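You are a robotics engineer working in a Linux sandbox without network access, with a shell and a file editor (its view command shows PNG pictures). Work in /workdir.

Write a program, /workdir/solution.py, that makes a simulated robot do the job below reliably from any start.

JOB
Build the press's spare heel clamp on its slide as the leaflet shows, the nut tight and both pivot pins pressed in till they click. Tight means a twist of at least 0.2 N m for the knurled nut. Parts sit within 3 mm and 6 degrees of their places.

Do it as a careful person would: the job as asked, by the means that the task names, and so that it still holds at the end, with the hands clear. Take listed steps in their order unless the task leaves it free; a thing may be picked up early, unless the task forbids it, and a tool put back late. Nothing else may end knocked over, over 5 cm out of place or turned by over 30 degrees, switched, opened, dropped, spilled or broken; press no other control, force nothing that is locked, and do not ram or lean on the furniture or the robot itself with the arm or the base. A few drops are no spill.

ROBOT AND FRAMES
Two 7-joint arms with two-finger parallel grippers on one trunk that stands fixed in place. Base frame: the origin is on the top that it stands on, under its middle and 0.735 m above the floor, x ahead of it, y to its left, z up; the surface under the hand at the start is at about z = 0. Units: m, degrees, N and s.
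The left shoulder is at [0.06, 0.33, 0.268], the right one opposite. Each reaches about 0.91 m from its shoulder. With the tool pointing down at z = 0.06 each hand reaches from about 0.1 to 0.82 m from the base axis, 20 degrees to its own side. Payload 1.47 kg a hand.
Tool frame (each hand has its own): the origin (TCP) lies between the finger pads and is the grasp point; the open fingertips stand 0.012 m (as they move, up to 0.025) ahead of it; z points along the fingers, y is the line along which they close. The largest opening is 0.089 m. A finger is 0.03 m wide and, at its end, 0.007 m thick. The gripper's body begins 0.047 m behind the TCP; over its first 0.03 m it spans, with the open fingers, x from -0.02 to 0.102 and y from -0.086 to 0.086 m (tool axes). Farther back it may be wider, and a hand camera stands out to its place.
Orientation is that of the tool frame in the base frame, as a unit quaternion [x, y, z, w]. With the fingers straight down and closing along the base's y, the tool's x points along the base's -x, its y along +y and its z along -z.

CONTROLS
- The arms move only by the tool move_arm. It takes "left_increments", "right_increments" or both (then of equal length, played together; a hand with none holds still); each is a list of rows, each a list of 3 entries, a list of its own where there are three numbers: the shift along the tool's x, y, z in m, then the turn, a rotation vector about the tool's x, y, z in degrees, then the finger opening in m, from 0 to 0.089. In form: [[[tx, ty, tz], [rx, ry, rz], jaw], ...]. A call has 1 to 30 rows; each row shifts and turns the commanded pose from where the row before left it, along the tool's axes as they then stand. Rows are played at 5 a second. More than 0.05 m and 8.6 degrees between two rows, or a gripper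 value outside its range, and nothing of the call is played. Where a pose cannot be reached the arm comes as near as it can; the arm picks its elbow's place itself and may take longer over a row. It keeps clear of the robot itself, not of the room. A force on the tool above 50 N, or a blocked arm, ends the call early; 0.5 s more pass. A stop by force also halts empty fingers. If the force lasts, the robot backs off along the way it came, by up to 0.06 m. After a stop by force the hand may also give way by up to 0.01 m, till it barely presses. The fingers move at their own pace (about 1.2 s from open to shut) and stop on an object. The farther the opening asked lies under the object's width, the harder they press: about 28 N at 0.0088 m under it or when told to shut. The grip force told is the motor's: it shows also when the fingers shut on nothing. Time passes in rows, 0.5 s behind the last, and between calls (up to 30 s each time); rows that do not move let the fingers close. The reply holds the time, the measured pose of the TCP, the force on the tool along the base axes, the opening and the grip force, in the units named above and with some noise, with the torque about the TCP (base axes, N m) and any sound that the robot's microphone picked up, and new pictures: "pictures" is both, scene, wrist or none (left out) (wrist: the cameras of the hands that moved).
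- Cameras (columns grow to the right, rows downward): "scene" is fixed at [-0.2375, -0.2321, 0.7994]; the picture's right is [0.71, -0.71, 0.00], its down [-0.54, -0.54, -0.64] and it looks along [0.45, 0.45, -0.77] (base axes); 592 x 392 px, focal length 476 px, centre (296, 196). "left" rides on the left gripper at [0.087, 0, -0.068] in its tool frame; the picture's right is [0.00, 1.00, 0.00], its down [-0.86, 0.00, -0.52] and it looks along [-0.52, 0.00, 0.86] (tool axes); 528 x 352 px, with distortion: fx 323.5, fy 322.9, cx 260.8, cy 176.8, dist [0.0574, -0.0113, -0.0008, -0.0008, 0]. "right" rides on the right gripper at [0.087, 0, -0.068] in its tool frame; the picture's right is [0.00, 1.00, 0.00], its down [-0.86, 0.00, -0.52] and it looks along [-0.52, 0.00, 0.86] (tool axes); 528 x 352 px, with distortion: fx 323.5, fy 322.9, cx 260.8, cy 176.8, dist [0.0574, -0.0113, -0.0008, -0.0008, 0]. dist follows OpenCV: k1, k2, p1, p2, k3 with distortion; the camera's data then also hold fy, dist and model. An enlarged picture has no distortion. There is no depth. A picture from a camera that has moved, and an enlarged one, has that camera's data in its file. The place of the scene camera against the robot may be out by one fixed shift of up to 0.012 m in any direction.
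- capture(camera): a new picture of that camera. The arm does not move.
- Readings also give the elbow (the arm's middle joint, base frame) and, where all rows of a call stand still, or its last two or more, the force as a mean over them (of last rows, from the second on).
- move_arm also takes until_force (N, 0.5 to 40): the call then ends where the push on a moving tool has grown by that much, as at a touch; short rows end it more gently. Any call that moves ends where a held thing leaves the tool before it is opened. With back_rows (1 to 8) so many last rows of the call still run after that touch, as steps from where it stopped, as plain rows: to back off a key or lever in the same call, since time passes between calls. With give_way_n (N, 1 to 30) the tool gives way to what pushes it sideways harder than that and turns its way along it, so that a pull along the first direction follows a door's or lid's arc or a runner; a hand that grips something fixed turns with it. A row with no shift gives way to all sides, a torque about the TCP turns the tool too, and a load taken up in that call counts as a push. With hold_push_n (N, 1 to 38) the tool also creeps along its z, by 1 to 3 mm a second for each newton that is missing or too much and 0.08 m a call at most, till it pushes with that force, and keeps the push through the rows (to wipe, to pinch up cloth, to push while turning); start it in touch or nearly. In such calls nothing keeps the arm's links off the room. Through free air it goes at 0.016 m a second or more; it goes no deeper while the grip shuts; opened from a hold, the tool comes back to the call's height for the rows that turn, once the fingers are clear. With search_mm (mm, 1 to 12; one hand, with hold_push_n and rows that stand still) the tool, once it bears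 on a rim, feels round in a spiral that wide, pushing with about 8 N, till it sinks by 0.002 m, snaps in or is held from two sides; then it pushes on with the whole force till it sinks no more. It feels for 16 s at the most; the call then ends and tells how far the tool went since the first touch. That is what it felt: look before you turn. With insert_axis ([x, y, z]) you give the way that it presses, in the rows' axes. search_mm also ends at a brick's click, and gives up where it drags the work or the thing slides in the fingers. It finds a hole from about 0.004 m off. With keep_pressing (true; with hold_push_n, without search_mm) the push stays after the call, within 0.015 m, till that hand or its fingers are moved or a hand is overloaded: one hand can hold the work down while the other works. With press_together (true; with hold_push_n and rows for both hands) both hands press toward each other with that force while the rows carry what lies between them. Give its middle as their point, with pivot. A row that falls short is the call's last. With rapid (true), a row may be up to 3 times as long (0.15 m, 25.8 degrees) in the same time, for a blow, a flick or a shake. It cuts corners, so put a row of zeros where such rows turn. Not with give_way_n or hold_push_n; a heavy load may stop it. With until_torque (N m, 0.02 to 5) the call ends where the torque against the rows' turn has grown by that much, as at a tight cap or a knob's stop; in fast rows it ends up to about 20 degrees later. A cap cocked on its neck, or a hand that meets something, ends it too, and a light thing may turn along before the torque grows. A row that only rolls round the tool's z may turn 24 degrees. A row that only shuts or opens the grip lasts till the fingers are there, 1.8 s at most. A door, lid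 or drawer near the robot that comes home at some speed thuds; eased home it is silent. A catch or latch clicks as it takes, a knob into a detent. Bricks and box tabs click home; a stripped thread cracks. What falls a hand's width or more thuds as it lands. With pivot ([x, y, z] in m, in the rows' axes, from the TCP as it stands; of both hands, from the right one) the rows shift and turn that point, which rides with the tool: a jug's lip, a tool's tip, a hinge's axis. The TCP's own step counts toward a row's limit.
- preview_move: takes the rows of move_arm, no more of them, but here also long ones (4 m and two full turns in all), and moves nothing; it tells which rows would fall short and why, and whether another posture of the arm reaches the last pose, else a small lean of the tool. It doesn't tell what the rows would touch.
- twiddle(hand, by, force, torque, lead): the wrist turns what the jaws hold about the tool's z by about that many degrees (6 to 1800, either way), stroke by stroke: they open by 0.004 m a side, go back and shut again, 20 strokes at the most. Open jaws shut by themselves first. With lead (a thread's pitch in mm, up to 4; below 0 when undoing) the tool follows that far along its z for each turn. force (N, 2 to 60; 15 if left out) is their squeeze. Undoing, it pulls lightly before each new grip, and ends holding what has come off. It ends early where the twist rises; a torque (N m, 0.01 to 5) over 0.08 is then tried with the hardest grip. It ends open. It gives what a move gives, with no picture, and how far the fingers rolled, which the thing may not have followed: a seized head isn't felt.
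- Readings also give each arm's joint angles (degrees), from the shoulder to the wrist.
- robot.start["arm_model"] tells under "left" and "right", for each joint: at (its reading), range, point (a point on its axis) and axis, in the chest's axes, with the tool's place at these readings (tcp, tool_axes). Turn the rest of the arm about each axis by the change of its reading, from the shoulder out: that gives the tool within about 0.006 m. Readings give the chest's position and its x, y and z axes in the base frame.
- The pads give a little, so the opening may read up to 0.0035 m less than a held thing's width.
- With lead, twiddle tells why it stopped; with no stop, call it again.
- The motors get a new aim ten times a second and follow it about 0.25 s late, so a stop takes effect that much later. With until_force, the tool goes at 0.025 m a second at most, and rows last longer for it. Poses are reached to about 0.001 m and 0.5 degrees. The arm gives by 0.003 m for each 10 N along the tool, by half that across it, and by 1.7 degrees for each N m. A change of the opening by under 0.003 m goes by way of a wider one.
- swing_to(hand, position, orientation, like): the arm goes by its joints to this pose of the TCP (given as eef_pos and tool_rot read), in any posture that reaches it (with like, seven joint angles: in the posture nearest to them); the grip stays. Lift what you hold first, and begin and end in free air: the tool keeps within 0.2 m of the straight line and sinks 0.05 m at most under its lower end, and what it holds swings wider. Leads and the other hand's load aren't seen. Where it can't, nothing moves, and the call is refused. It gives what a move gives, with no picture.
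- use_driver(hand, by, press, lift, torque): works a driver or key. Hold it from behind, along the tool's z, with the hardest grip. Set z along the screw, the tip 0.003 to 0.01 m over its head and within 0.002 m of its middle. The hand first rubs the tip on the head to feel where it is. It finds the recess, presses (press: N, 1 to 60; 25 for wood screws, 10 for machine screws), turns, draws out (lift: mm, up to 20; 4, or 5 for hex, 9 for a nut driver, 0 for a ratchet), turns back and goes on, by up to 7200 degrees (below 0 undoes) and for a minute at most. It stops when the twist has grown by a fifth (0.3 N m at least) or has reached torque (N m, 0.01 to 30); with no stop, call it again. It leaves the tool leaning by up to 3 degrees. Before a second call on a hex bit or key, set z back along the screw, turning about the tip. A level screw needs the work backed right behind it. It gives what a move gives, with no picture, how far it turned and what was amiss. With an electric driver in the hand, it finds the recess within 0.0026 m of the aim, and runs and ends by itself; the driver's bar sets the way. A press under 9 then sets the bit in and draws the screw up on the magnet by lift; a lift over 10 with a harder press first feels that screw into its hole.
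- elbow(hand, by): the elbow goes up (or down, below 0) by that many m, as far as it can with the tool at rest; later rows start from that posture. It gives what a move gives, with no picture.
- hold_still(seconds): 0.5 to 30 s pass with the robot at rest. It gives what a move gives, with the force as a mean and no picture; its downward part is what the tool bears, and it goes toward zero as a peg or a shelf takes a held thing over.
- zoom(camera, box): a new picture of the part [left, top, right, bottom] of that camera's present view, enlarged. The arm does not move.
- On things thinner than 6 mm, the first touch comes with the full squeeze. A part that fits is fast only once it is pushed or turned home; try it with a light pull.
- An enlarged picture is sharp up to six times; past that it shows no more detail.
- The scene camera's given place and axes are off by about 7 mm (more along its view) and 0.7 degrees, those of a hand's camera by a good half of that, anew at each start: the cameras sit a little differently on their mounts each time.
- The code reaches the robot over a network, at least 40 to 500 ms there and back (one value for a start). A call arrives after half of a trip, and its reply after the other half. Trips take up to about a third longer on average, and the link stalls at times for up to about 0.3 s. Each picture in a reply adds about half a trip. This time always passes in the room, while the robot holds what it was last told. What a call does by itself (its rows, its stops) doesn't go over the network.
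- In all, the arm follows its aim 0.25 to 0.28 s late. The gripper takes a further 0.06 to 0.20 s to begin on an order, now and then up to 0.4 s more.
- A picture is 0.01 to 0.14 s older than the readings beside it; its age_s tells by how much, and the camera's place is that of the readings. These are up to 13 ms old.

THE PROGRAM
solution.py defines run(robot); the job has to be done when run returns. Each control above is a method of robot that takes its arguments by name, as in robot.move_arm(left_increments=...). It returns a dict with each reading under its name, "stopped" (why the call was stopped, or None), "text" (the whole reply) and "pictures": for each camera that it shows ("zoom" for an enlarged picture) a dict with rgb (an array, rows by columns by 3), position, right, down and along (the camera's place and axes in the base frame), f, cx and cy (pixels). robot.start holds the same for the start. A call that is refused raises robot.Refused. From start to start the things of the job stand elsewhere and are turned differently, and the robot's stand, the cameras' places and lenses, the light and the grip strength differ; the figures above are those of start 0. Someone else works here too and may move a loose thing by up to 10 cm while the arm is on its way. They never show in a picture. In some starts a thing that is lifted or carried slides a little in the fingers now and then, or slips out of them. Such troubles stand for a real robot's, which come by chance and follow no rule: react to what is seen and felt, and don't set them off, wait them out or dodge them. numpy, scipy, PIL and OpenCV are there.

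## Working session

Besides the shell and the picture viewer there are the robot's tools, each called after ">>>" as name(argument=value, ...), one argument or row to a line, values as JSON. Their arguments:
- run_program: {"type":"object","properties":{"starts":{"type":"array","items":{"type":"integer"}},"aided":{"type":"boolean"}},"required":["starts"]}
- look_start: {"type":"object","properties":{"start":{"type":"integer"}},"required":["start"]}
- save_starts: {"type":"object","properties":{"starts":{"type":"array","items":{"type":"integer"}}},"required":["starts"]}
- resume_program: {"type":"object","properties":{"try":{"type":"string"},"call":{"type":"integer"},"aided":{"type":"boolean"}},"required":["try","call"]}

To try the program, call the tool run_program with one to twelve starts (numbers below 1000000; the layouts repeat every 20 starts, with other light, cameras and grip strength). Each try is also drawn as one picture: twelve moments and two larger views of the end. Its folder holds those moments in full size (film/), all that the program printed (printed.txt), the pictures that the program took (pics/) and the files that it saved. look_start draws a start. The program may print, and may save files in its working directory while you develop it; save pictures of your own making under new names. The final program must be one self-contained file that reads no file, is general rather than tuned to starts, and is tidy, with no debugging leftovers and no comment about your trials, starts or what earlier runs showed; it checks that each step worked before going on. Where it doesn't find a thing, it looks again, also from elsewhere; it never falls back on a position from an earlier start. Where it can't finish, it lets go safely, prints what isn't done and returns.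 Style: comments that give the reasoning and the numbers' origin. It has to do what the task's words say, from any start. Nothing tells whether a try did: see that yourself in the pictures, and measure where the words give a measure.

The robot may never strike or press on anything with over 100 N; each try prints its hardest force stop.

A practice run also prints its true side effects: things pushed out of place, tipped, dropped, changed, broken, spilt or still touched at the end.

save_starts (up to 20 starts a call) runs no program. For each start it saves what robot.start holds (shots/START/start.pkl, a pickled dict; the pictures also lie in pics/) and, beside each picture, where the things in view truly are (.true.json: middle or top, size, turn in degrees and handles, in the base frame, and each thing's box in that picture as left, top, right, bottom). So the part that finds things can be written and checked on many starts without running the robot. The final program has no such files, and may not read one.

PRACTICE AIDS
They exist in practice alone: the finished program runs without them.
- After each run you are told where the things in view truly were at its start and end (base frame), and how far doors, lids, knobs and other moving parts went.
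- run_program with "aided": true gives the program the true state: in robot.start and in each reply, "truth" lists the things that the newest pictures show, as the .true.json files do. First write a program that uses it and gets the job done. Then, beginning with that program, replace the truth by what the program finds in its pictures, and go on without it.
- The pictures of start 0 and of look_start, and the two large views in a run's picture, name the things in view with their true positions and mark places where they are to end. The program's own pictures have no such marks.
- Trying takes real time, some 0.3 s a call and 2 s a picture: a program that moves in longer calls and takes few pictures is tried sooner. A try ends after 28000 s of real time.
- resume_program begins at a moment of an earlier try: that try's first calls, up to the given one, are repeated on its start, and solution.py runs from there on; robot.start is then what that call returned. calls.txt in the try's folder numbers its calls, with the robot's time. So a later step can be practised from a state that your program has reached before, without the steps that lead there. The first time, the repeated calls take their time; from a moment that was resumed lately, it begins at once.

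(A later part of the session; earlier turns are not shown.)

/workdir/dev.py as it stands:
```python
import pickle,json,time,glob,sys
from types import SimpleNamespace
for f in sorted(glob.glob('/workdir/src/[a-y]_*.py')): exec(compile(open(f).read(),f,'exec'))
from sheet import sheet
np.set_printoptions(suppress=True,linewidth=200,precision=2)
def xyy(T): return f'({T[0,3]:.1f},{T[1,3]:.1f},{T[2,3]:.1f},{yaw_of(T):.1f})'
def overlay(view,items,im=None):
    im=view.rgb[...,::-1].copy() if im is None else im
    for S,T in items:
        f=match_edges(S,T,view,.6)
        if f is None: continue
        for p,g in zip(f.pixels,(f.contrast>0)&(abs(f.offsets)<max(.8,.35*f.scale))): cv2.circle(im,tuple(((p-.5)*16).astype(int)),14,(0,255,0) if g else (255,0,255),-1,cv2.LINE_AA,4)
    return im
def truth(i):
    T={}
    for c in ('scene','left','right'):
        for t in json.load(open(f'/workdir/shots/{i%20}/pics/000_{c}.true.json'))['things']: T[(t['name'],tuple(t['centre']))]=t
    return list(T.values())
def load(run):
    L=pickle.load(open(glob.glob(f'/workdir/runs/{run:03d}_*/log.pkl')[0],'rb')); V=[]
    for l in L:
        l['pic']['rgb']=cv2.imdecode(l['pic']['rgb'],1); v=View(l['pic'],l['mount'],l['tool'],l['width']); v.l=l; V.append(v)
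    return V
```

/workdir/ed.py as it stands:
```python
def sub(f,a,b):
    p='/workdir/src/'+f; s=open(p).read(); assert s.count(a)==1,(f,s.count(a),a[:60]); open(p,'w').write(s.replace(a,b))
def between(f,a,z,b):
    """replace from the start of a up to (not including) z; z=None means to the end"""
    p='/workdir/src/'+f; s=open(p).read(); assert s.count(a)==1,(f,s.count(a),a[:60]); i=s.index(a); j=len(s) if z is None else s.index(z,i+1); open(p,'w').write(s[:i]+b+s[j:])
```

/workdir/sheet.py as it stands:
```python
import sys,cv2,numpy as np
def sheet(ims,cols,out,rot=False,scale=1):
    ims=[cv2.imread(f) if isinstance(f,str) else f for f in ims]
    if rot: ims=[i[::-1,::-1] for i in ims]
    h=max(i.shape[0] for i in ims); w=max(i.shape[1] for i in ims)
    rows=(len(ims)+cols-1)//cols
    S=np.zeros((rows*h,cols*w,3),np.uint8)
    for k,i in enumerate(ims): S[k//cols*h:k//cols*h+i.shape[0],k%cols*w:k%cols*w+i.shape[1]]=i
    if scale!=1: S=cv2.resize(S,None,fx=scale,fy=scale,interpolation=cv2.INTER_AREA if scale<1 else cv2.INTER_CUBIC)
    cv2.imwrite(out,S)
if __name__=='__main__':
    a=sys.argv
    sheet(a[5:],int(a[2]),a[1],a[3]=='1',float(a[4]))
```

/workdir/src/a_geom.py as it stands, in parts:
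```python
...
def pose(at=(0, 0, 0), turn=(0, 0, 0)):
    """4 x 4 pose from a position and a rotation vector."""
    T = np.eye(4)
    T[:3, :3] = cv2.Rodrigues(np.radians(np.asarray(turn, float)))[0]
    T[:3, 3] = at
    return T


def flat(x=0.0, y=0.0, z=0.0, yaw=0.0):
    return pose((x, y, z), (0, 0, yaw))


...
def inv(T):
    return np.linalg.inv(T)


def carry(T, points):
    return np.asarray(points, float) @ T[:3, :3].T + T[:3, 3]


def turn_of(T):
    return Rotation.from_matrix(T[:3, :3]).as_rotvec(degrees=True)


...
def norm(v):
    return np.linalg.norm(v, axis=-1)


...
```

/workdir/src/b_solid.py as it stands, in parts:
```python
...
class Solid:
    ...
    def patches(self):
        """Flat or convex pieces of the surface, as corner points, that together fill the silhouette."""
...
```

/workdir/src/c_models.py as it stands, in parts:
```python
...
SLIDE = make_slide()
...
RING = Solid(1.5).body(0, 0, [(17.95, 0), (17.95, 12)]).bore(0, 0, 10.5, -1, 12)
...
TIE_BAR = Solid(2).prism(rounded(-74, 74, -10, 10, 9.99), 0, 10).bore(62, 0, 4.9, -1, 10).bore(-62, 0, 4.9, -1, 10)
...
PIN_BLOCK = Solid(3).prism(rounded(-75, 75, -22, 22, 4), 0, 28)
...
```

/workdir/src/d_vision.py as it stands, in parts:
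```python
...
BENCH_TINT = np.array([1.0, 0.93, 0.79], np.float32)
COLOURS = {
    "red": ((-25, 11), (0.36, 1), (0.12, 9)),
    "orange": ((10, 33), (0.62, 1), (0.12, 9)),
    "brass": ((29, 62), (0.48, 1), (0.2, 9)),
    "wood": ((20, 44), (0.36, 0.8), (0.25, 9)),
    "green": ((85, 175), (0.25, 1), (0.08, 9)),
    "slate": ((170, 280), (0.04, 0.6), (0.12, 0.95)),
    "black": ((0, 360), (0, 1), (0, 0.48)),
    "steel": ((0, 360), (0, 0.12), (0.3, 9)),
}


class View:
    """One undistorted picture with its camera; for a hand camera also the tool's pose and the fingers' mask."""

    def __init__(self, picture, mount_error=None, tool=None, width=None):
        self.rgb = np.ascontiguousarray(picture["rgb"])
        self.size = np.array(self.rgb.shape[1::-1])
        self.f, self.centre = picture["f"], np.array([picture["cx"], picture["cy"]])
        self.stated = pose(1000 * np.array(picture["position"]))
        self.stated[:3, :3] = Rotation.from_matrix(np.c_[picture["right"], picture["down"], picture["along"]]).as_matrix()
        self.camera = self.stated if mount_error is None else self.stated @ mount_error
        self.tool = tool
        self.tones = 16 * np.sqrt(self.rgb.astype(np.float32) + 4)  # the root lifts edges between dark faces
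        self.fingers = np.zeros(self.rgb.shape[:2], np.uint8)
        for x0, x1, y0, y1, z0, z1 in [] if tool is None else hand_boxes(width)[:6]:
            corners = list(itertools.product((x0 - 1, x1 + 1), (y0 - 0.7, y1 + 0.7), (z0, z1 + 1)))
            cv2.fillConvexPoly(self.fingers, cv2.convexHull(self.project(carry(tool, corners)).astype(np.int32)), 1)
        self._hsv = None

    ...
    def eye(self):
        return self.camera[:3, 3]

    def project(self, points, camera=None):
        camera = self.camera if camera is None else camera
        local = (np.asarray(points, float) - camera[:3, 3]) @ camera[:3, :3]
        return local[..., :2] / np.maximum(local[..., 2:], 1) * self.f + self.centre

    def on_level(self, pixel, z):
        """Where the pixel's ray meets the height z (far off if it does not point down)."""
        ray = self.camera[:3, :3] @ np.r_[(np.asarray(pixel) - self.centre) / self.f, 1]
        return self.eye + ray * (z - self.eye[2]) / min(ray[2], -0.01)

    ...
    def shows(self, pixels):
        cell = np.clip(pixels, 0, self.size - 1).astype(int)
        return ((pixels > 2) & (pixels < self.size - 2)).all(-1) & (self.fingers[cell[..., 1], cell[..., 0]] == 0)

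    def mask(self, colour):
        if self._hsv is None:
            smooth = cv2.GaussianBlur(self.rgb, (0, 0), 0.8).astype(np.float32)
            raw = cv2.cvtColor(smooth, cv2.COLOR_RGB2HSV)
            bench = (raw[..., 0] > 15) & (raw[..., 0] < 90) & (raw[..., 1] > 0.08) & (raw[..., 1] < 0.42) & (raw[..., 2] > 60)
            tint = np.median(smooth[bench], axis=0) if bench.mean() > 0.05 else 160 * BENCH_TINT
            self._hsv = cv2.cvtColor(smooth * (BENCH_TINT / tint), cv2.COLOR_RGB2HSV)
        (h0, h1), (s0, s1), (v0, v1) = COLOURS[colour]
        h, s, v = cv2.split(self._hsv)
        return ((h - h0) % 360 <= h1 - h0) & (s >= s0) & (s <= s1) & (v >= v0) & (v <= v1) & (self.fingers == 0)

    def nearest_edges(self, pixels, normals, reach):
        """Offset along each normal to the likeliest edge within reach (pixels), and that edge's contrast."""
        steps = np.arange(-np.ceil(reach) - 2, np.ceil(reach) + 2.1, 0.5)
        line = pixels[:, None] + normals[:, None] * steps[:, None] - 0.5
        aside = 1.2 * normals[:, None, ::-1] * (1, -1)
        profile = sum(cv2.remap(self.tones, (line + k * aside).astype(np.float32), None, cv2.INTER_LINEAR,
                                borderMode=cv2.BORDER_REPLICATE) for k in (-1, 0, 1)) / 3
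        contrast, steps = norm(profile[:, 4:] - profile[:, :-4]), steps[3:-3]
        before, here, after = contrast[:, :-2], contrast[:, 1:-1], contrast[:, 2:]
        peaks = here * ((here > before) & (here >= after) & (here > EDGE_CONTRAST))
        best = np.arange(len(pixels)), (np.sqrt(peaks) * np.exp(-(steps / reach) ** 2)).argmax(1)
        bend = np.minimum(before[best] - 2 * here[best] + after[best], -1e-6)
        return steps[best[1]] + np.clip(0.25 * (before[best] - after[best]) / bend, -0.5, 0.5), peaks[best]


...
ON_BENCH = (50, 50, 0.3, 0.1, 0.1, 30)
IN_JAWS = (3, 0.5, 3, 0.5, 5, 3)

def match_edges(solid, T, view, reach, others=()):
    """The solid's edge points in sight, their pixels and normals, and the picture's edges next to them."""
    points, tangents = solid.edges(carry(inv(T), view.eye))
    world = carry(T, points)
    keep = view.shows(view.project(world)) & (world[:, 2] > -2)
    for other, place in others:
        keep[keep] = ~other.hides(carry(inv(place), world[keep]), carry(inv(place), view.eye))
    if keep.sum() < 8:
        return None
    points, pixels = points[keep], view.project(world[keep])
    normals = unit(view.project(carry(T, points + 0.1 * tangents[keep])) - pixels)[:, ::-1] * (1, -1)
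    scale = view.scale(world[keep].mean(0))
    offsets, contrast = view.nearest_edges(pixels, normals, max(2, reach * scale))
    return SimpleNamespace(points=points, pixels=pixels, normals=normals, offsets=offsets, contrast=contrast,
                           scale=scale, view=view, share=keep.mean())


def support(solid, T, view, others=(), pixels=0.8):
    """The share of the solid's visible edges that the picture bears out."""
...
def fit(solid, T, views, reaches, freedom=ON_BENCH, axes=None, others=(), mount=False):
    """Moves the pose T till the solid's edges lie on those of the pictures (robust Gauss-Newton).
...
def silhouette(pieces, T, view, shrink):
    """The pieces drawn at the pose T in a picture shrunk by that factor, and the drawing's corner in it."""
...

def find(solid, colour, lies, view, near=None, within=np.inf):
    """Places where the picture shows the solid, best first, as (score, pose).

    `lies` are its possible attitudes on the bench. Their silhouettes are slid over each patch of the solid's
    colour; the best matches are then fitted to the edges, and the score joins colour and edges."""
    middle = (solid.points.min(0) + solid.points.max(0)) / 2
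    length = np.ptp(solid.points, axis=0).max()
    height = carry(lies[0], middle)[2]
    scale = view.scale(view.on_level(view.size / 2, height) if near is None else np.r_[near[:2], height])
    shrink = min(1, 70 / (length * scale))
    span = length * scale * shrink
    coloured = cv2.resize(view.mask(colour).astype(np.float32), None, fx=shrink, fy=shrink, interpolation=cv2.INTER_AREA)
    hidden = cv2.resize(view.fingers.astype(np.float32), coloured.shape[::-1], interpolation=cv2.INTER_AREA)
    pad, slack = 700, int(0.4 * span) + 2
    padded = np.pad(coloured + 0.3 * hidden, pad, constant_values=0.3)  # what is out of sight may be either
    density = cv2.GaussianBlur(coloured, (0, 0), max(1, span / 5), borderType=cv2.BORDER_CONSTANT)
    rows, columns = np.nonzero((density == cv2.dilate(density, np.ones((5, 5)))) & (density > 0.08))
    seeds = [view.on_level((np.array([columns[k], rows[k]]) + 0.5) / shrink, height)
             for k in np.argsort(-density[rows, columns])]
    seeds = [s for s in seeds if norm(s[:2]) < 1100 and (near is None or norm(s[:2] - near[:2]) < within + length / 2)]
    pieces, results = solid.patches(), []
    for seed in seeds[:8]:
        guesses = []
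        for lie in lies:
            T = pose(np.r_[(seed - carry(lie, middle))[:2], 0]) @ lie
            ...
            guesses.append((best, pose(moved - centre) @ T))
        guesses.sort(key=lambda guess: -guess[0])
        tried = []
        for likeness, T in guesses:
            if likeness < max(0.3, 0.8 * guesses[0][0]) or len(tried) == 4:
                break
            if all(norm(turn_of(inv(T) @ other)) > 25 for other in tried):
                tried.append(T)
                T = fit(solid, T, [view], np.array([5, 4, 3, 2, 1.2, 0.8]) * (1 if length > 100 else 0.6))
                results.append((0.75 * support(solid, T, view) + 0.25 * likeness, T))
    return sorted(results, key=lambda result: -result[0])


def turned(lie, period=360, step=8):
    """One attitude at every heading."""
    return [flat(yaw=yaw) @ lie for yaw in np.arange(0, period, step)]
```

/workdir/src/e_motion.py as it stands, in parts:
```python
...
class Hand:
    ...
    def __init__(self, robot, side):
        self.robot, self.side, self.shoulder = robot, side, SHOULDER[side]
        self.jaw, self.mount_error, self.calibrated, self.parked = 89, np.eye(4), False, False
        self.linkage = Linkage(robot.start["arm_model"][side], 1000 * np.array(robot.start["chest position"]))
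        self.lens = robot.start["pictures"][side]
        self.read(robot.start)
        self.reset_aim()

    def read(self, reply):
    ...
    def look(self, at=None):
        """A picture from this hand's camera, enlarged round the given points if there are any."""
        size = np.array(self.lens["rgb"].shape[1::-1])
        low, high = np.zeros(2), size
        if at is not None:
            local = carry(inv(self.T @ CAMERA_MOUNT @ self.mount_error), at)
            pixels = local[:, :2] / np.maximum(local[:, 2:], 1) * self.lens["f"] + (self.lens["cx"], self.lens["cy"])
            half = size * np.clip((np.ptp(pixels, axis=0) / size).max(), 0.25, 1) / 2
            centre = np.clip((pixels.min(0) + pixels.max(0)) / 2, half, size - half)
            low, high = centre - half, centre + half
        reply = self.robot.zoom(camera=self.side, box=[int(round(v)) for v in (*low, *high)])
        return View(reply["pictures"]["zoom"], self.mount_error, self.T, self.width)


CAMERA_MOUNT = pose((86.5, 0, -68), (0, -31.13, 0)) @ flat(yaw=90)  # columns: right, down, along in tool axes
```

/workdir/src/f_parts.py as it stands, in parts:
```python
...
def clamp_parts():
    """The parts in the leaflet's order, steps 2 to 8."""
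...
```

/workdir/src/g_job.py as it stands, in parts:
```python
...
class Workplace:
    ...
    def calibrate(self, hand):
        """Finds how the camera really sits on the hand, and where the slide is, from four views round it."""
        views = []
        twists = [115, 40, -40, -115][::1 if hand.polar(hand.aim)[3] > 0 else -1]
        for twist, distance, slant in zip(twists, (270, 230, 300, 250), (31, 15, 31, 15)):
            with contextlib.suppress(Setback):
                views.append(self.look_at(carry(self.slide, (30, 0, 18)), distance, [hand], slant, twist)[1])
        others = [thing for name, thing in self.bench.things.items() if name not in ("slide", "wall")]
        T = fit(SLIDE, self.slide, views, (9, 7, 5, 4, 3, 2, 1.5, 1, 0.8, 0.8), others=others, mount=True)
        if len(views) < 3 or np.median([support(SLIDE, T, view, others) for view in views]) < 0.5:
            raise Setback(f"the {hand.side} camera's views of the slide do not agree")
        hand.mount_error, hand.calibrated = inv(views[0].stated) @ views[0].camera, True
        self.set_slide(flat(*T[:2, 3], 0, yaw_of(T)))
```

```bash
cd /workdir && ls runs && ls runs/009_start13 runs/009_start13/pics && cat runs/009_start13/dbg.txt && cat runs/009_start13/calls.txt | cut -c1-200 | head -50
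```

```text
002_start1
003_start0
004_start0
005_start0
006_start0
007_start0
008_start0
008_start14
008_start7
009_start0
009_start13
009_start7
runs/009_start13:
calls.txt
dbg.txt
film
film.png
log.pkl
pics
printed.txt
solution.py

runs/009_start13/pics:
000_left.json
000_left.png
000_right.json
000_right.png
000_scene.json
000_scene.png
006_zoom.json
006_zoom.png
010_zoom.json
010_zoom.png
013_zoom.json
013_zoom.png
017_zoom.json
017_zoom.png
020_zoom.json
020_zoom.png
024_zoom.json
024_zoom.png
027_zoom.json
027_zoom.png
031_zoom.json
031_zoom.png
035_zoom.json
035_zoom.png
Traceback (most recent call last):
  File "solution.py", line 1028, in run
    try: _run(robot)
         ~~~~^^^^^^^
  File "solution.py", line 1000, in run
    views = w.find_slide()
  File "solution.py", line 958, in find_slide
    raise Setback("the slide was not found")
<run_path>.Setback: the slide was not found
1 1.3 s move_arm
2 2.2 s move_arm
3 3.4 s preview_move
4 9.4 s move_arm
5 9.7 s zoom
6 10.2 s preview_move
7 15.6 s move_arm
8 15.9 s zoom
9 16.6 s preview_move
10 17.9 s move_arm
11 18.2 s zoom
12 19.0 s preview_move
13 22.8 s move_arm
14 23.1 s zoom
15 23.6 s preview_move
16 26.8 s move_arm
17 27.0 s zoom
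18 27.5 s preview_move
19 30.9 s move_arm
20 31.1 s zoom
21 31.8 s preview_move
22 35.2 s move_arm
23 35.5 s zoom
24 36.2 s preview_move
25 39.5 s move_arm
26 39.8 s zoom
27 40.8 s preview_move
28 44.0 s move_arm
29 44.2 s zoom
```

View /workdir/start0/pics/000_scene.png

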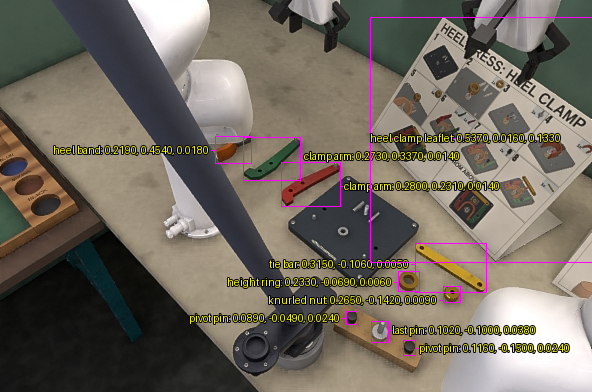

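```bash
cd /workdir && python3 sheet.py pics/s13.png 3 0 0.9 runs/009_start13/pics/000_scene.png runs/009_start13/pics/0{06,10,13,17,20,24,27,31}_zoom.png && cat > t.py <<'E'
from dev import *
L=pickle.load(open('runs/009_start13/log.pkl','rb'))
for l in L:
    l['pic']['rgb']=cv2.imdecode(l['pic']['rgb'],1); v=View(l['pic'],l['mount'],l['tool'],l['width'])
    print(l['side'],v.eye,[(round(s,2),xyy(T)) for s,T in find(SLIDE,'slate',turned(flat()),v)][:3])
E
python3 t.py
```

```text
left [156.5 373.6 459.2] []
right [ 264.7 -305.3  456.2] [(np.float64(0.53), '(167.6,-314.5,-0.1,-0.6)'), (np.float64(0.4), '(205.9,-348.5,0.0,89.6)'), (np.float64(0.4), '(206.3,-282.5,0.1,-90.3)')]
right [ 201.9 -316.2  456.4] [(np.float64(0.54), '(167.7,-314.9,-0.1,-0.7)'), (np.float64(0.44), '(233.0,-316.8,0.0,177.3)'), (np.float64(0.41), '(204.8,-348.9,0.1,89.6)')]
left [299.4 100.5 458.6] []
left [300.8 399.7 459.9] []
right [ 301.6 -119.9  457.6] [(np.float64(0.58), '(168.9,-312.2,-0.5,-0.1)'), (np.float64(0.41), '(207.4,-278.2,0.0,-90.3)'), (np.float64(0.41), '(207.1,-344.1,0.1,89.7)')]
right [ 200.9 -312.4  457.8] [(np.float64(0.53), '(167.4,-315.0,-0.1,-0.4)'), (np.float64(0.44), '(232.6,-316.6,0.1,177.3)'), (np.float64(0.4), '(205.0,-281.1,0.0,-90.4)')]
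right [ 300.7 -599.8  456.8] [(np.float64(0.56), '(171.7,-323.5,0.1,-0.3)'), (np.float64(0.42), '(235.7,-324.2,-0.1,178.5)'), (np.float64(0.39), '(169.8,-328.6,-0.0,-1.8)')]
right [ 203.6 -324.2  458.5] [(np.float64(0.55), '(167.9,-315.1,-0.1,-0.4)'), (np.float64(0.43), '(233.0,-317.0,0.1,177.2)'), (np.float64(0.41), '(204.8,-349.2,0.0,89.6)')]
```

View /workdir/pics/s13.png

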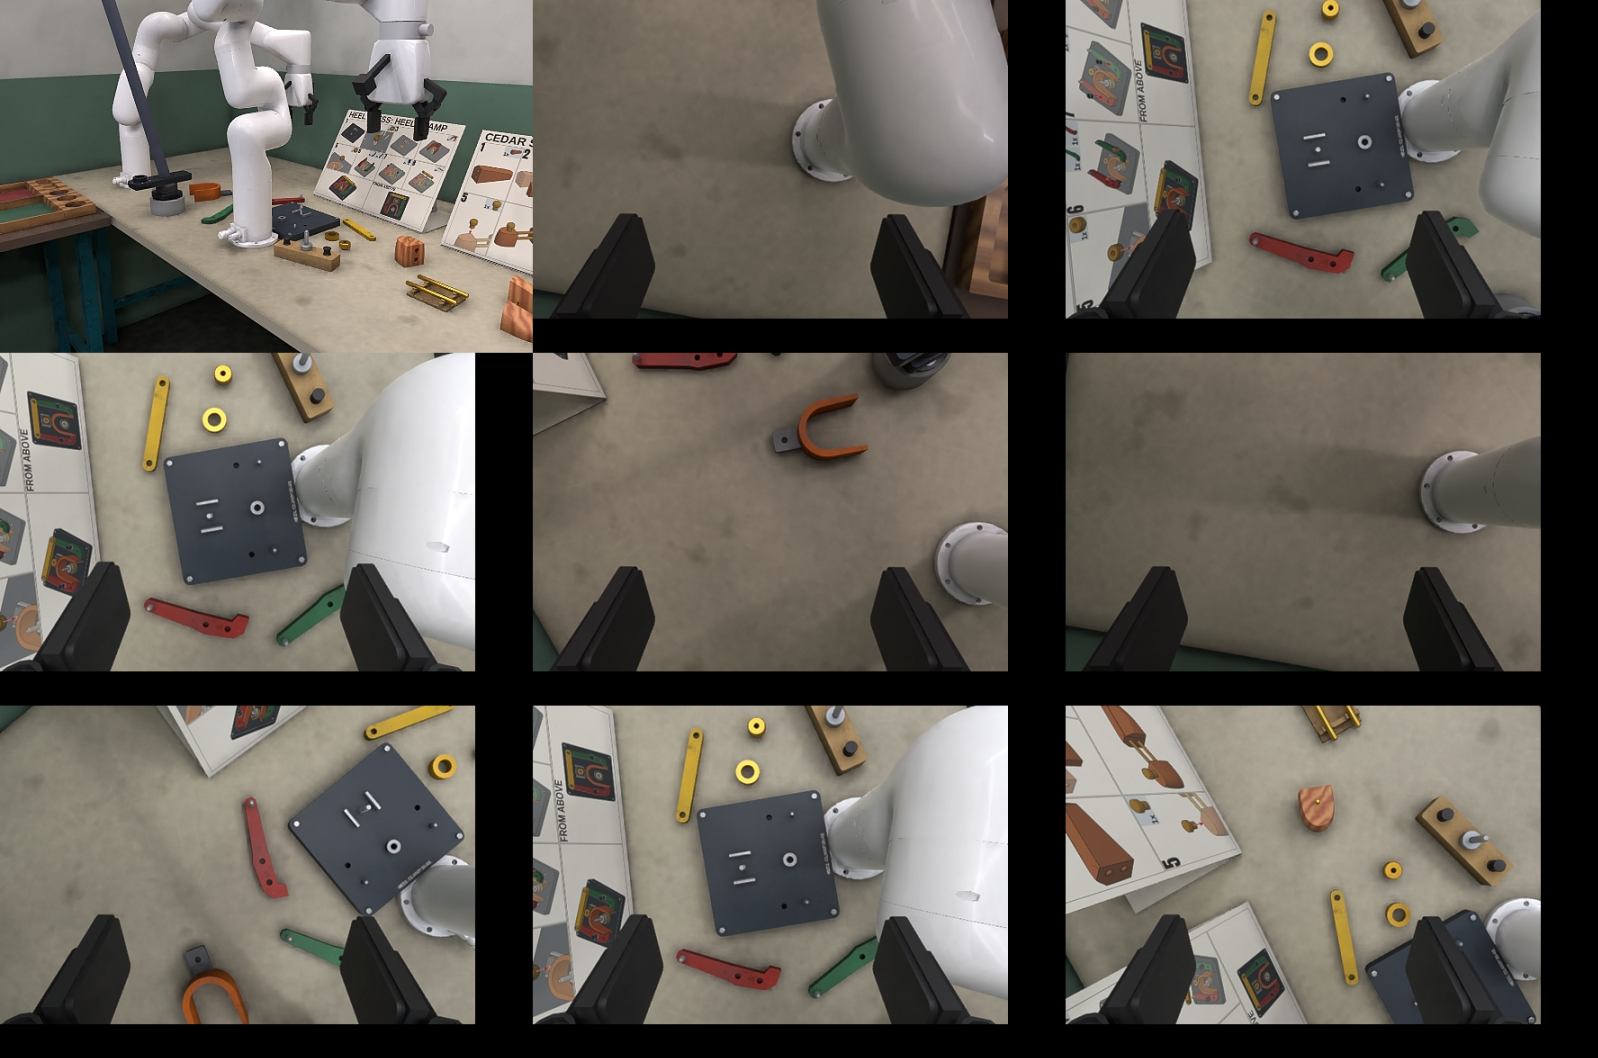

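```bash
cd /workdir && python3 - <<'E'
from ed import *
sub('d_vision.py',"def find(solid, colour, lies, view, near=None, within=np.inf):","def find(solid, colour, lies, view, near=None, within=np.inf, others=()):")
sub('d_vision.py',"""                T = fit(solid, T, [view], np.array([5, 4, 3, 2, 1.2, 0.8]) * (1 if length > 100 else 0.6))
                results.append((0.75 * support(solid, T, view) + 0.25 * likeness, T))""",
"""                reaches = np.array([5, 4, 3, 2, 1.2, 0.8]) * (1 if length > 100 else 0.6)
                T = fit(solid, T, [view], reaches, ON_BENCH if view.calibrated else ON_BENCH_ROUGHLY, others=others)
                results.append((0.75 * support(solid, T, view, others) + 0.25 * likeness, T))""")
sub('d_vision.py',"IN_JAWS = (3","ON_BENCH_ROUGHLY = (50, 50, 5, 0.5, 0.5, 30)  # takes up the error of a camera that is not calibrated\nIN_JAWS = (3")
sub('d_vision.py',"""        self.camera = self.stated if mount_error is None else self.stated @ mount_error
""","""        self.calibrated = mount_error is not None
        self.camera = self.stated @ mount_error if self.calibrated else self.stated
""")
sub('e_motion.py',"self.jaw, self.mount_error, self.calibrated, self.parked = 89, np.eye(4), False, False","self.jaw, self.mount_error, self.parked = 89, None, False")
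sub('e_motion.py',"carry(inv(self.T @ CAMERA_MOUNT @ self.mount_error), at)","carry(inv(self.T @ CAMERA_MOUNT @ (flat() if self.mount_error is None else self.mount_error)), at)")
sub('g_job.py',"hand.mount_error, hand.calibrated = inv(views[0].stated) @ views[0].camera, True","hand.mount_error = inv(views[0].stated) @ views[0].camera")
s=open('dev.py').read()
s=s.replace("def load(run):","def load(run,start=''):").replace("{run:03d}_*/log.pkl","{run:03d}_start{start if start!=\"\" else \"*\"}/log.pkl").replace("v=View(l['pic'],l['mount'],","v=View(l['pic'],None if l['mount'] is None or np.allclose(l['mount'],np.eye(4)) else l['mount'],")
open('dev.py','w').write(s)
E
cat > t.py <<'E'
from dev import *
P=clamp_parts()
for st in (13,0,7):
    V=load(9,st)
    print(st,[(t['name'][:9],[round(1000*c) for c in t['centre'][:2]]) for t in truth(st) if t['name'] in('height ring','knurled nut','tie bar','heel band','clamp arm','pin block')])
    for k,v in enumerate(V[:6]):
        t0=time.time(); out=[]
        for n,S,c,per in [('slide',SLIDE,'slate',360),('block',PIN_BLOCK,'wood',180)]+[(p.name,p.solid,p.colour,p.symmetry) for p in P if 'pin' not in p.name]:
            r=find(S,c,turned(flat(),per) if per else [flat()],v)
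            if r and r[0][0]>.45: out.append(f"{n[-5:]} {r[0][0]:.2f}({r[0][1][0,3]:.0f},{r[0][1][1,3]:.0f})")
        print('  ',k,f'{time.time()-t0:.1f}s',' '.join(out))
E
python3 t.py
```

```text
13 [('height ri', [210, -459]), ('heel band', [179, 36]), ('clamp arm', [292, -165]), ('clamp arm', [99, -138]), ('tie bar', [300, -469]), ('knurled n', [186, -523]), ('pin block', [72, -509])]
   0 0.3s block 0.70(-189,441) e bar 0.53(-168,447)
   1 1.0s slide 0.91(167,-314) block 0.84(70,-507) d arm 0.89(275,-153) n arm 0.76(82,-149)
   2 1.2s slide 0.92(167,-315) block 0.87(69,-507)  ring 0.46(312,-416) d nut 0.74(181,-523) d arm 0.92(275,-153) n arm 0.81(83,-150)
   3 0.4s  band 0.92(223,19) d arm 0.88(277,-154)
   4 0.1s 
   5 1.0s slide 0.92(168,-315)  ring 0.95(206,-462)  band 0.87(223,19) d nut 0.46(206,-447) d arm 0.88(275,-154) n arm 0.71(83,-151)
0 [('height ri', [233, -69]), ('heel band', [219, 454]), ('clamp arm', [280, 231]), ('clamp arm', [273, 337]), ('tie bar', [315, -106]), ('knurled n', [265, -142])]
   0 1.0s slide 0.92(222,79)  ring 0.95(235,-76) d nut 0.67(267,-148) d arm 0.92(264,233) n arm 0.86(256,324) e bar 0.52(119,-98)
   1 1.4s slide 0.80(219,78) d nut 0.46(309,-55) d arm 0.90(262,232) n arm 0.83(253,324) e bar 0.92(314,-115)
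   2 0.5s  band 0.90(271,440) d arm 0.95(268,235) n arm 0.90(260,327)
   3 1.5s slide 0.86(216,86) block 0.94(96,-98)  ring 0.47(169,-361) d nut 0.56(165,-357) d arm 0.75(261,242) e bar 0.96(309,-106)
   4 0.8s slide 0.91(221,80) block 0.83(100,-106)  ring 0.96(232,-77) d nut 0.85(264,-146) e bar 0.58(119,-88)
   5 0.8s slide 0.91(215,84)  ring 0.95(227,-71) d arm 0.86(259,237) e bar 0.77(308,-105)
7 [('height ri', [495, 437]), ('heel band', [190, -29]), ('clamp arm', [263, 174]), ('clamp arm', [178, 131]), ('tie bar', [371, 494]), ('knurled n', [422, 430]), ('pin block', [590, 325])]
   0 1.1s slide 0.88(384,275) block 0.87(589,327)  ring 0.89(494,440) d nut 0.65(422,434) d arm 0.89(273,161) n arm 0.65(191,121) e bar 0.93(370,499)
   1 1.0s slide 0.84(383,275) block 0.85(587,327) d arm 0.83(272,160) e bar 0.91(370,498)
   2 0.9s slide 0.57(390,273)  band 0.87(152,-7) d arm 0.92(276,156) n arm 0.81(194,115)
   3 1.0s slide 0.73(385,275) block 0.92(590,328) d nut 0.75(420,434) e bar 0.91(370,498)
   4 0.9s slide 0.56(336,320) block 0.79(590,325)  ring 0.85(493,439) d nut 0.75(417,431) d arm 0.75(272,159) n arm 0.72(190,117)
   5 0.5s slide 0.52(339,324) d arm 0.58(274,162)
```

```bash
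cd /workdir && cat > t.py <<'E'
from dev import *
ims=[]
for st,k,c in ((13,1,(230,-480,5)),(13,2,(230,-480,5)),(0,3,(270,-105,5)),(7,1,(430,450,5)),(7,3,(430,450,5)),(0,0,(270,-105,5))):
    v=load(9,st)[k]; p=v.project(np.array(c)).astype(int)
    m=v.mask('brass')
    x0,y0=np.clip(p-70,0,v.size-140)
    a=v.rgb[y0:y0+140,x0:x0+140,::-1]; b=np.dstack([m[y0:y0+140,x0:x0+140]*255]*3).astype(np.uint8)
    ims.append(np.vstack([a,b]))
    r=find(RING,'brass',[flat()],v); print([(round(s,2),xyy(T)) for s,T in r[:3]])
    r=find(RING,'brass',[flat()],v,np.array(c),120); print('  near',[(round(s,2),xyy(T)) for s,T in r[:3]])
    r=find(TIE_BAR,'brass',turned(flat(),180),v,np.array(c),120); print('  bar',[(round(s,2),xyy(T)) for s,T in r[:3]])
sheet(ims,6,'pics/a.png',scale=1.8)
E
python3 t.py
```

```text
[(np.float64(0.44), '(182.4,-528.2,-2.5,-5.3)'), (np.float64(0.35), '(293.3,-474.8,-2.4,1.7)'), (np.float64(0.32), '(308.2,-429.9,-0.2,4.3)')]
  near [(np.float64(0.44), '(182.4,-528.2,-2.5,-5.3)'), (np.float64(0.35), '(293.3,-474.8,-2.4,1.7)'), (np.float64(0.32), '(308.2,-429.9,-0.2,4.3)')]
  bar [(0.22, '(296.1,-470.6,-12.5,70.4)')]
[(np.float64(0.46), '(312.3,-416.2,-4.3,5.3)'), (np.float64(0.39), '(281.2,-503.0,-0.9,4.2)'), (np.float64(0.39), '(305.7,-429.7,2.1,-4.4)')]
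  near [(np.float64(0.46), '(312.3,-416.2,-4.3,5.3)'), (np.float64(0.39), '(281.2,-503.0,-0.9,4.2)'), (np.float64(0.39), '(305.7,-429.7,2.1,-4.4)')]
  bar [(0.21, '(296.5,-470.8,-12.9,70.3)')]
[(np.float64(0.47), '(168.9,-361.4,-0.4,-2.3)'), (np.float64(0.45), '(202.5,-363.8,2.1,4.0)'), (np.float64(0.45), '(87.1,-35.3,-3.4,4.7)')]
  near [(np.float64(0.89), '(227.5,-67.8,-1.5,-1.4)'), (np.float64(0.4), '(307.2,-66.0,-1.8,-1.4)'), (np.float64(0.34), '(312.3,-145.0,-0.6,-4.1)')]
  bar [(np.float64(0.96), '(309.4,-105.6,-2.9,94.0)'), (np.float64(0.39), '(108.6,-97.3,4.0,100.8)'), (0.16, '(309.5,-82.0,-13.1,94.0)')]
[(np.float64(0.37), '(407.9,511.9,-3.0,-0.1)'), (np.float64(0.33), '(372.5,502.9,-3.1,7.2)'), (np.float64(0.33), '(372.5,502.9,-3.1,7.2)')]
  near [(np.float64(0.37), '(407.9,511.9,-3.0,-0.1)'), (np.float64(0.33), '(372.5,502.9,-3.1,7.2)'), (np.float64(0.33), '(372.5,502.9,-3.1,7.2)')]
  bar [(np.float64(0.91), '(370.2,497.6,-3.5,21.4)')]
[(np.float64(0.43), '(422.4,518.0,-2.0,-4.3)'), (np.float64(0.36), '(321.3,476.4,0.1,8.9)'), (np.float64(0.36), '(321.3,476.4,0.1,8.9)')]
  near [(np.float64(0.43), '(422.4,518.0,-2.0,-4.3)'), (np.float64(0.36), '(321.3,476.4,0.1,8.9)'), (np.float64(0.36), '(321.3,476.4,0.1,8.9)')]
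  bar [(np.float64(0.9), '(369.7,498.3,-4.8,21.5)')]
[(np.float64(0.95), '(234.9,-75.6,-2.1,-11.2)'), (np.float64(0.95), '(234.9,-75.6,-2.1,-11.2)'), (np.float64(0.49), '(266.8,-156.4,-0.1,0.4)')]
  near [(np.float64(0.95), '(234.9,-75.6,-2.1,-11.2)'), (np.float64(0.95), '(234.9,-75.6,-2.1,-11.2)'), (np.float64(0.49), '(266.8,-156.4,-0.1,0.4)')]
  bar [(np.float64(0.5), '(119.1,-97.6,6.6,102.5)'), (np.float64(0.5), '(119.1,-97.6,6.6,102.5)'), (0.16, '(317.7,-105.5,-12.6,94.6)')]
```

View /workdir/pics/a.png

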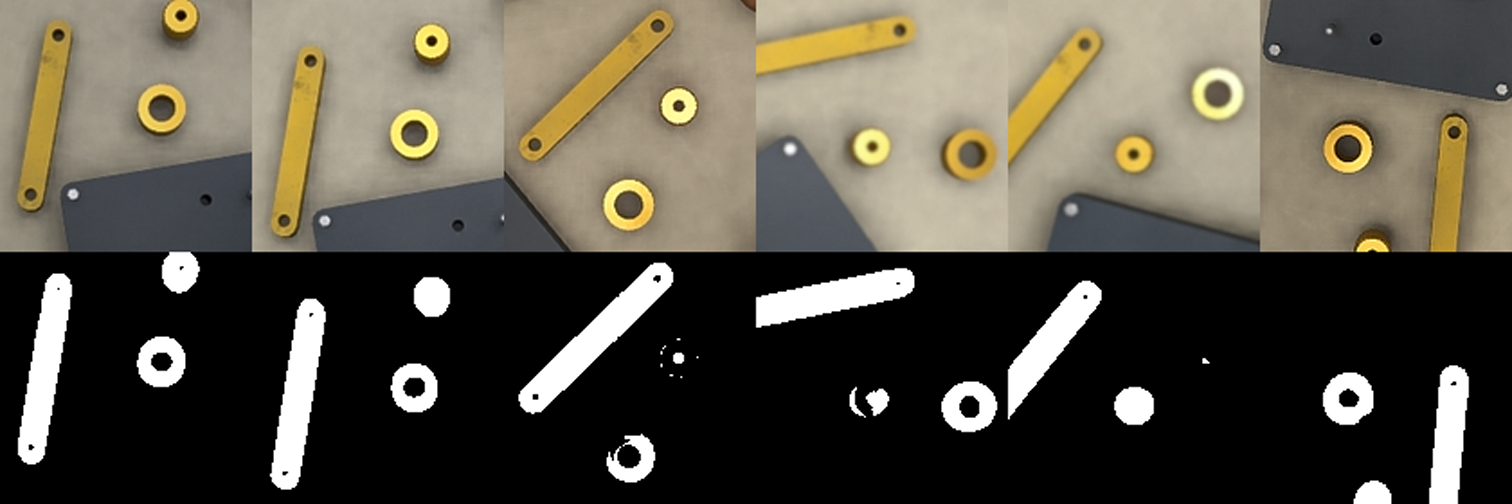

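```bash
cd /workdir && python3 - <<'E'
from ed import *
between('d_vision.py','COLOURS = {','class View','''COLOURS = {
    "red": [((-25, 11), (0.36, 1), (0.12, 9))],
    "orange": [((10, 33), (0.62, 1), (0.12, 9))],
    "brass": [((29, 75), (0.48, 1), (0.2, 9)), ((35, 90), (0.25, 1), (1.22, 9))],  # the second: where it glints
    "wood": [((20, 44), (0.36, 0.8), (0.25, 9))],
    "green": [((85, 175), (0.25, 1), (0.08, 9))],
    "slate": [((170, 280), (0.04, 0.6), (0.12, 0.95))],
    "black": [((0, 360), (0, 1), (0, 0.48))],
    "steel": [((0, 360), (0, 0.12), (0.3, 9))],
}


''')
between('d_vision.py',"        (h0, h1), (s0, s1), (v0, v1) = COLOURS[colour]","    def nearest_edges",'''        h, s, v = cv2.split(self._hsv)
        return (self.fingers == 0) & np.any([((h - h0) % 360 <= h1 - h0) & (s >= s0) & (s <= s1) & (v >= v0) & (v <= v1)
                                             for (h0, h1), (s0, s1), (v0, v1) in COLOURS[colour]], axis=0)

''')
sub('d_vision.py',"view.shows(view.project(world)) & (world[:, 2] > -2)","view.shows(view.project(world))")
sub('d_vision.py',"(50, 50, 5, 0.5, 0.5, 30)  # takes","(50, 50, 1.5, 0.3, 0.3, 30)  # takes")
between('d_vision.py',"    rows, columns = np.nonzero((density","def turned",'''    apart = np.ones((2 * int(span / 4) + 3,) * 2, np.uint8)
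    rows, columns = np.nonzero((density == cv2.dilate(density, apart)) & (density > 0.08))
    seeds = [view.on_level((np.array([columns[k], rows[k]]) + 0.5) / shrink, height)
             for k in np.argsort(-density[rows, columns])[:100]]
    seeds = [s for s in seeds if norm(s[:2]) < 1100 and (near is None or norm(s[:2] - near[:2]) < within + length / 2)]
    pieces, guesses = solid.patches(), []
    for seed, lie in itertools.product(seeds[:16], lies):
        T = pose(np.r_[(seed - carry(lie, middle))[:2], 0]) @ lie
        drawing, corner = silhouette(pieces, T, view, shrink)
        left, top = np.clip(corner + pad - slack, 0, None)
        window = padded[top:top + drawing.shape[0] + 2 * slack, left:left + drawing.shape[1] + 2 * slack]
        if window.shape == (drawing.shape[0] + 2 * slack, drawing.shape[1] + 2 * slack):
            rim = cv2.dilate(drawing, np.ones((7, 7))) - drawing
            likeness = cv2.matchTemplate(window, drawing / max(drawing.sum(), 1) - rim / max(rim.sum(), 1), cv2.TM_CCORR)
            _, best, _, shift = cv2.minMaxLoc(likeness)
            centre = carry(T, middle)
            moved = view.on_level(view.project(centre) + (np.array(shift) - slack) / shrink, centre[2])
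            guesses.append((best, pose(moved - centre) @ T))
    guesses.sort(key=lambda guess: -guess[0])
    reaches = np.array([5, 4, 3, 2, 1.2, 0.8]) * (1 if length > 100 else 0.6)
    tried, results = [], []
    for likeness, T in guesses:
        if likeness < max(0.3, 0.6 * guesses[0][0]) or len(tried) == 8:
            break
        if all(norm(turn_of(inv(T) @ old)) > 25 or norm(carry(T, middle) - carry(old, middle)) > length / 4 for old in tried):
            tried.append(T)
            T = fit(solid, T, [view], reaches, ON_BENCH if view.calibrated else ON_BENCH_ROUGHLY, others=others)
            results.append((0.75 * support(solid, T, view, others) + 0.25 * likeness, T))
    return sorted(results, key=lambda result: -result[0])


''')
E
cat > t.py <<'E'
from dev import *
P=clamp_parts()
for st in (13,0,7):
    V=load(9,st)
    print(st)
    for k,v in enumerate(V[:8]):
        t0=time.time(); out=[]
        for n,S,c,per in [('slide',SLIDE,'slate',360),('block',PIN_BLOCK,'wood',180)]+[(p.name,p.solid,p.colour,p.symmetry) for p in P if 'pin' not in p.name]:
            r=find(S,c,turned(flat(),per) if per else [flat()],v)
            if r and r[0][0]>.45: out.append(f"{n[-5:]} {r[0][0]:.2f}({r[0][1][0,3]:.0f},{r[0][1][1,3]:.0f})")
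        print('  ',k,f'{time.time()-t0:.1f}s',' '.join(out))
E
python3 t.py
```

```text
13
   0 0.3s block 0.68(-189,441) e bar 0.54(-170,447)
   1 0.9s slide 0.91(167,-314) block 0.84(71,-505)  ring 0.93(207,-457) d nut 0.73(183,-519) d arm 0.91(275,-153) n arm 0.72(83,-150) e bar 0.90(295,-468)
   2 1.0s slide 0.92(167,-315) block 0.85(70,-506)  ring 0.92(207,-457) d nut 0.73(182,-518) d arm 0.92(275,-154) n arm 0.80(83,-152) e bar 0.91(295,-469)
   3 0.4s  band 0.90(224,19) d arm 0.86(276,-153)
   4 0.1s 
   5 1.3s slide 0.92(168,-315)  ring 0.96(207,-458)  band 0.87(224,19) d arm 0.83(276,-154) n arm 0.71(85,-151) e bar 0.89(296,-466)
   6 1.1s slide 0.92(167,-315) block 0.87(70,-506)  ring 0.92(206,-457) d nut 0.68(182,-519) d arm 0.91(275,-154) n arm 0.81(83,-152) e bar 0.88(295,-467)
   7 0.9s slide 0.53(235,-321) block 0.90(70,-507)  ring 0.92(208,-458) d nut 0.82(184,-522) e bar 0.93(297,-470)
0
   0 0.9s slide 0.92(222,79)  ring 0.93(235,-75) d nut 0.67(267,-148) d arm 0.92(264,233) n arm 0.87(256,324) e bar 0.69(316,-95)
   1 0.8s slide 0.80(219,78)  ring 0.93(232,-76) d arm 0.90(262,232) n arm 0.84(254,323) e bar 0.83(314,-113)
   2 0.5s  band 0.89(271,439) d arm 0.95(268,235) n arm 0.88(260,327)
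   3 1.2s slide 0.86(216,86) block 0.94(96,-98)  ring 0.93(228,-68) d nut 0.73(259,-143) d arm 0.77(260,239) e bar 0.96(309,-106)
   4 0.9s slide 0.91(221,80) block 0.84(99,-106)  ring 0.96(232,-76) d nut 0.85(264,-149) e bar 0.52(110,-97)
   5 0.7s slide 0.91(215,84)  ring 0.95(227,-71) d arm 0.86(259,238) e bar 0.71(308,-105)
   6 1.1s slide 0.60(217,87)  ring 0.84(230,-64) d arm 0.90(262,245) n arm 0.92(253,339)
   7 0.6s slide 0.91(223,90)  ring 0.92(235,-64) d arm 0.76(267,243) e bar 0.88(317,-102)
7
   0 1.0s slide 0.88(384,275) block 0.86(589,327)  ring 0.88(494,440) d nut 0.66(421,432) d arm 0.89(273,161) n arm 0.67(191,122) e bar 0.92(371,497)
   1 1.2s slide 0.84(383,275) block 0.84(589,327)  ring 0.88(495,440) d nut 0.59(420,432) d arm 0.83(272,160) e bar 0.92(370,497)
   2 1.1s slide 0.56(390,273)  band 0.87(152,-7) d arm 0.92(276,156) n arm 0.80(195,115)
   3 1.1s slide 0.74(385,275) block 0.91(590,328) d nut 0.63(421,433) e bar 0.92(370,498)
   4 0.9s slide 0.60(382,273) block 0.77(589,326)  ring 0.85(495,439) d nut 0.77(418,431) d arm 0.69(272,160) n arm 0.60(190,122)
   5 0.5s slide 0.77(386,277) d arm 0.58(275,162)
   6 0.7s slide 0.79(389,272) block 0.66(583,322)  ring 0.88(499,442) d nut 0.69(425,429) d arm 0.81(277,159) e bar 0.62(366,491)
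   7 0.5s slide 0.81(387,269) d nut 0.72(423,427)
```

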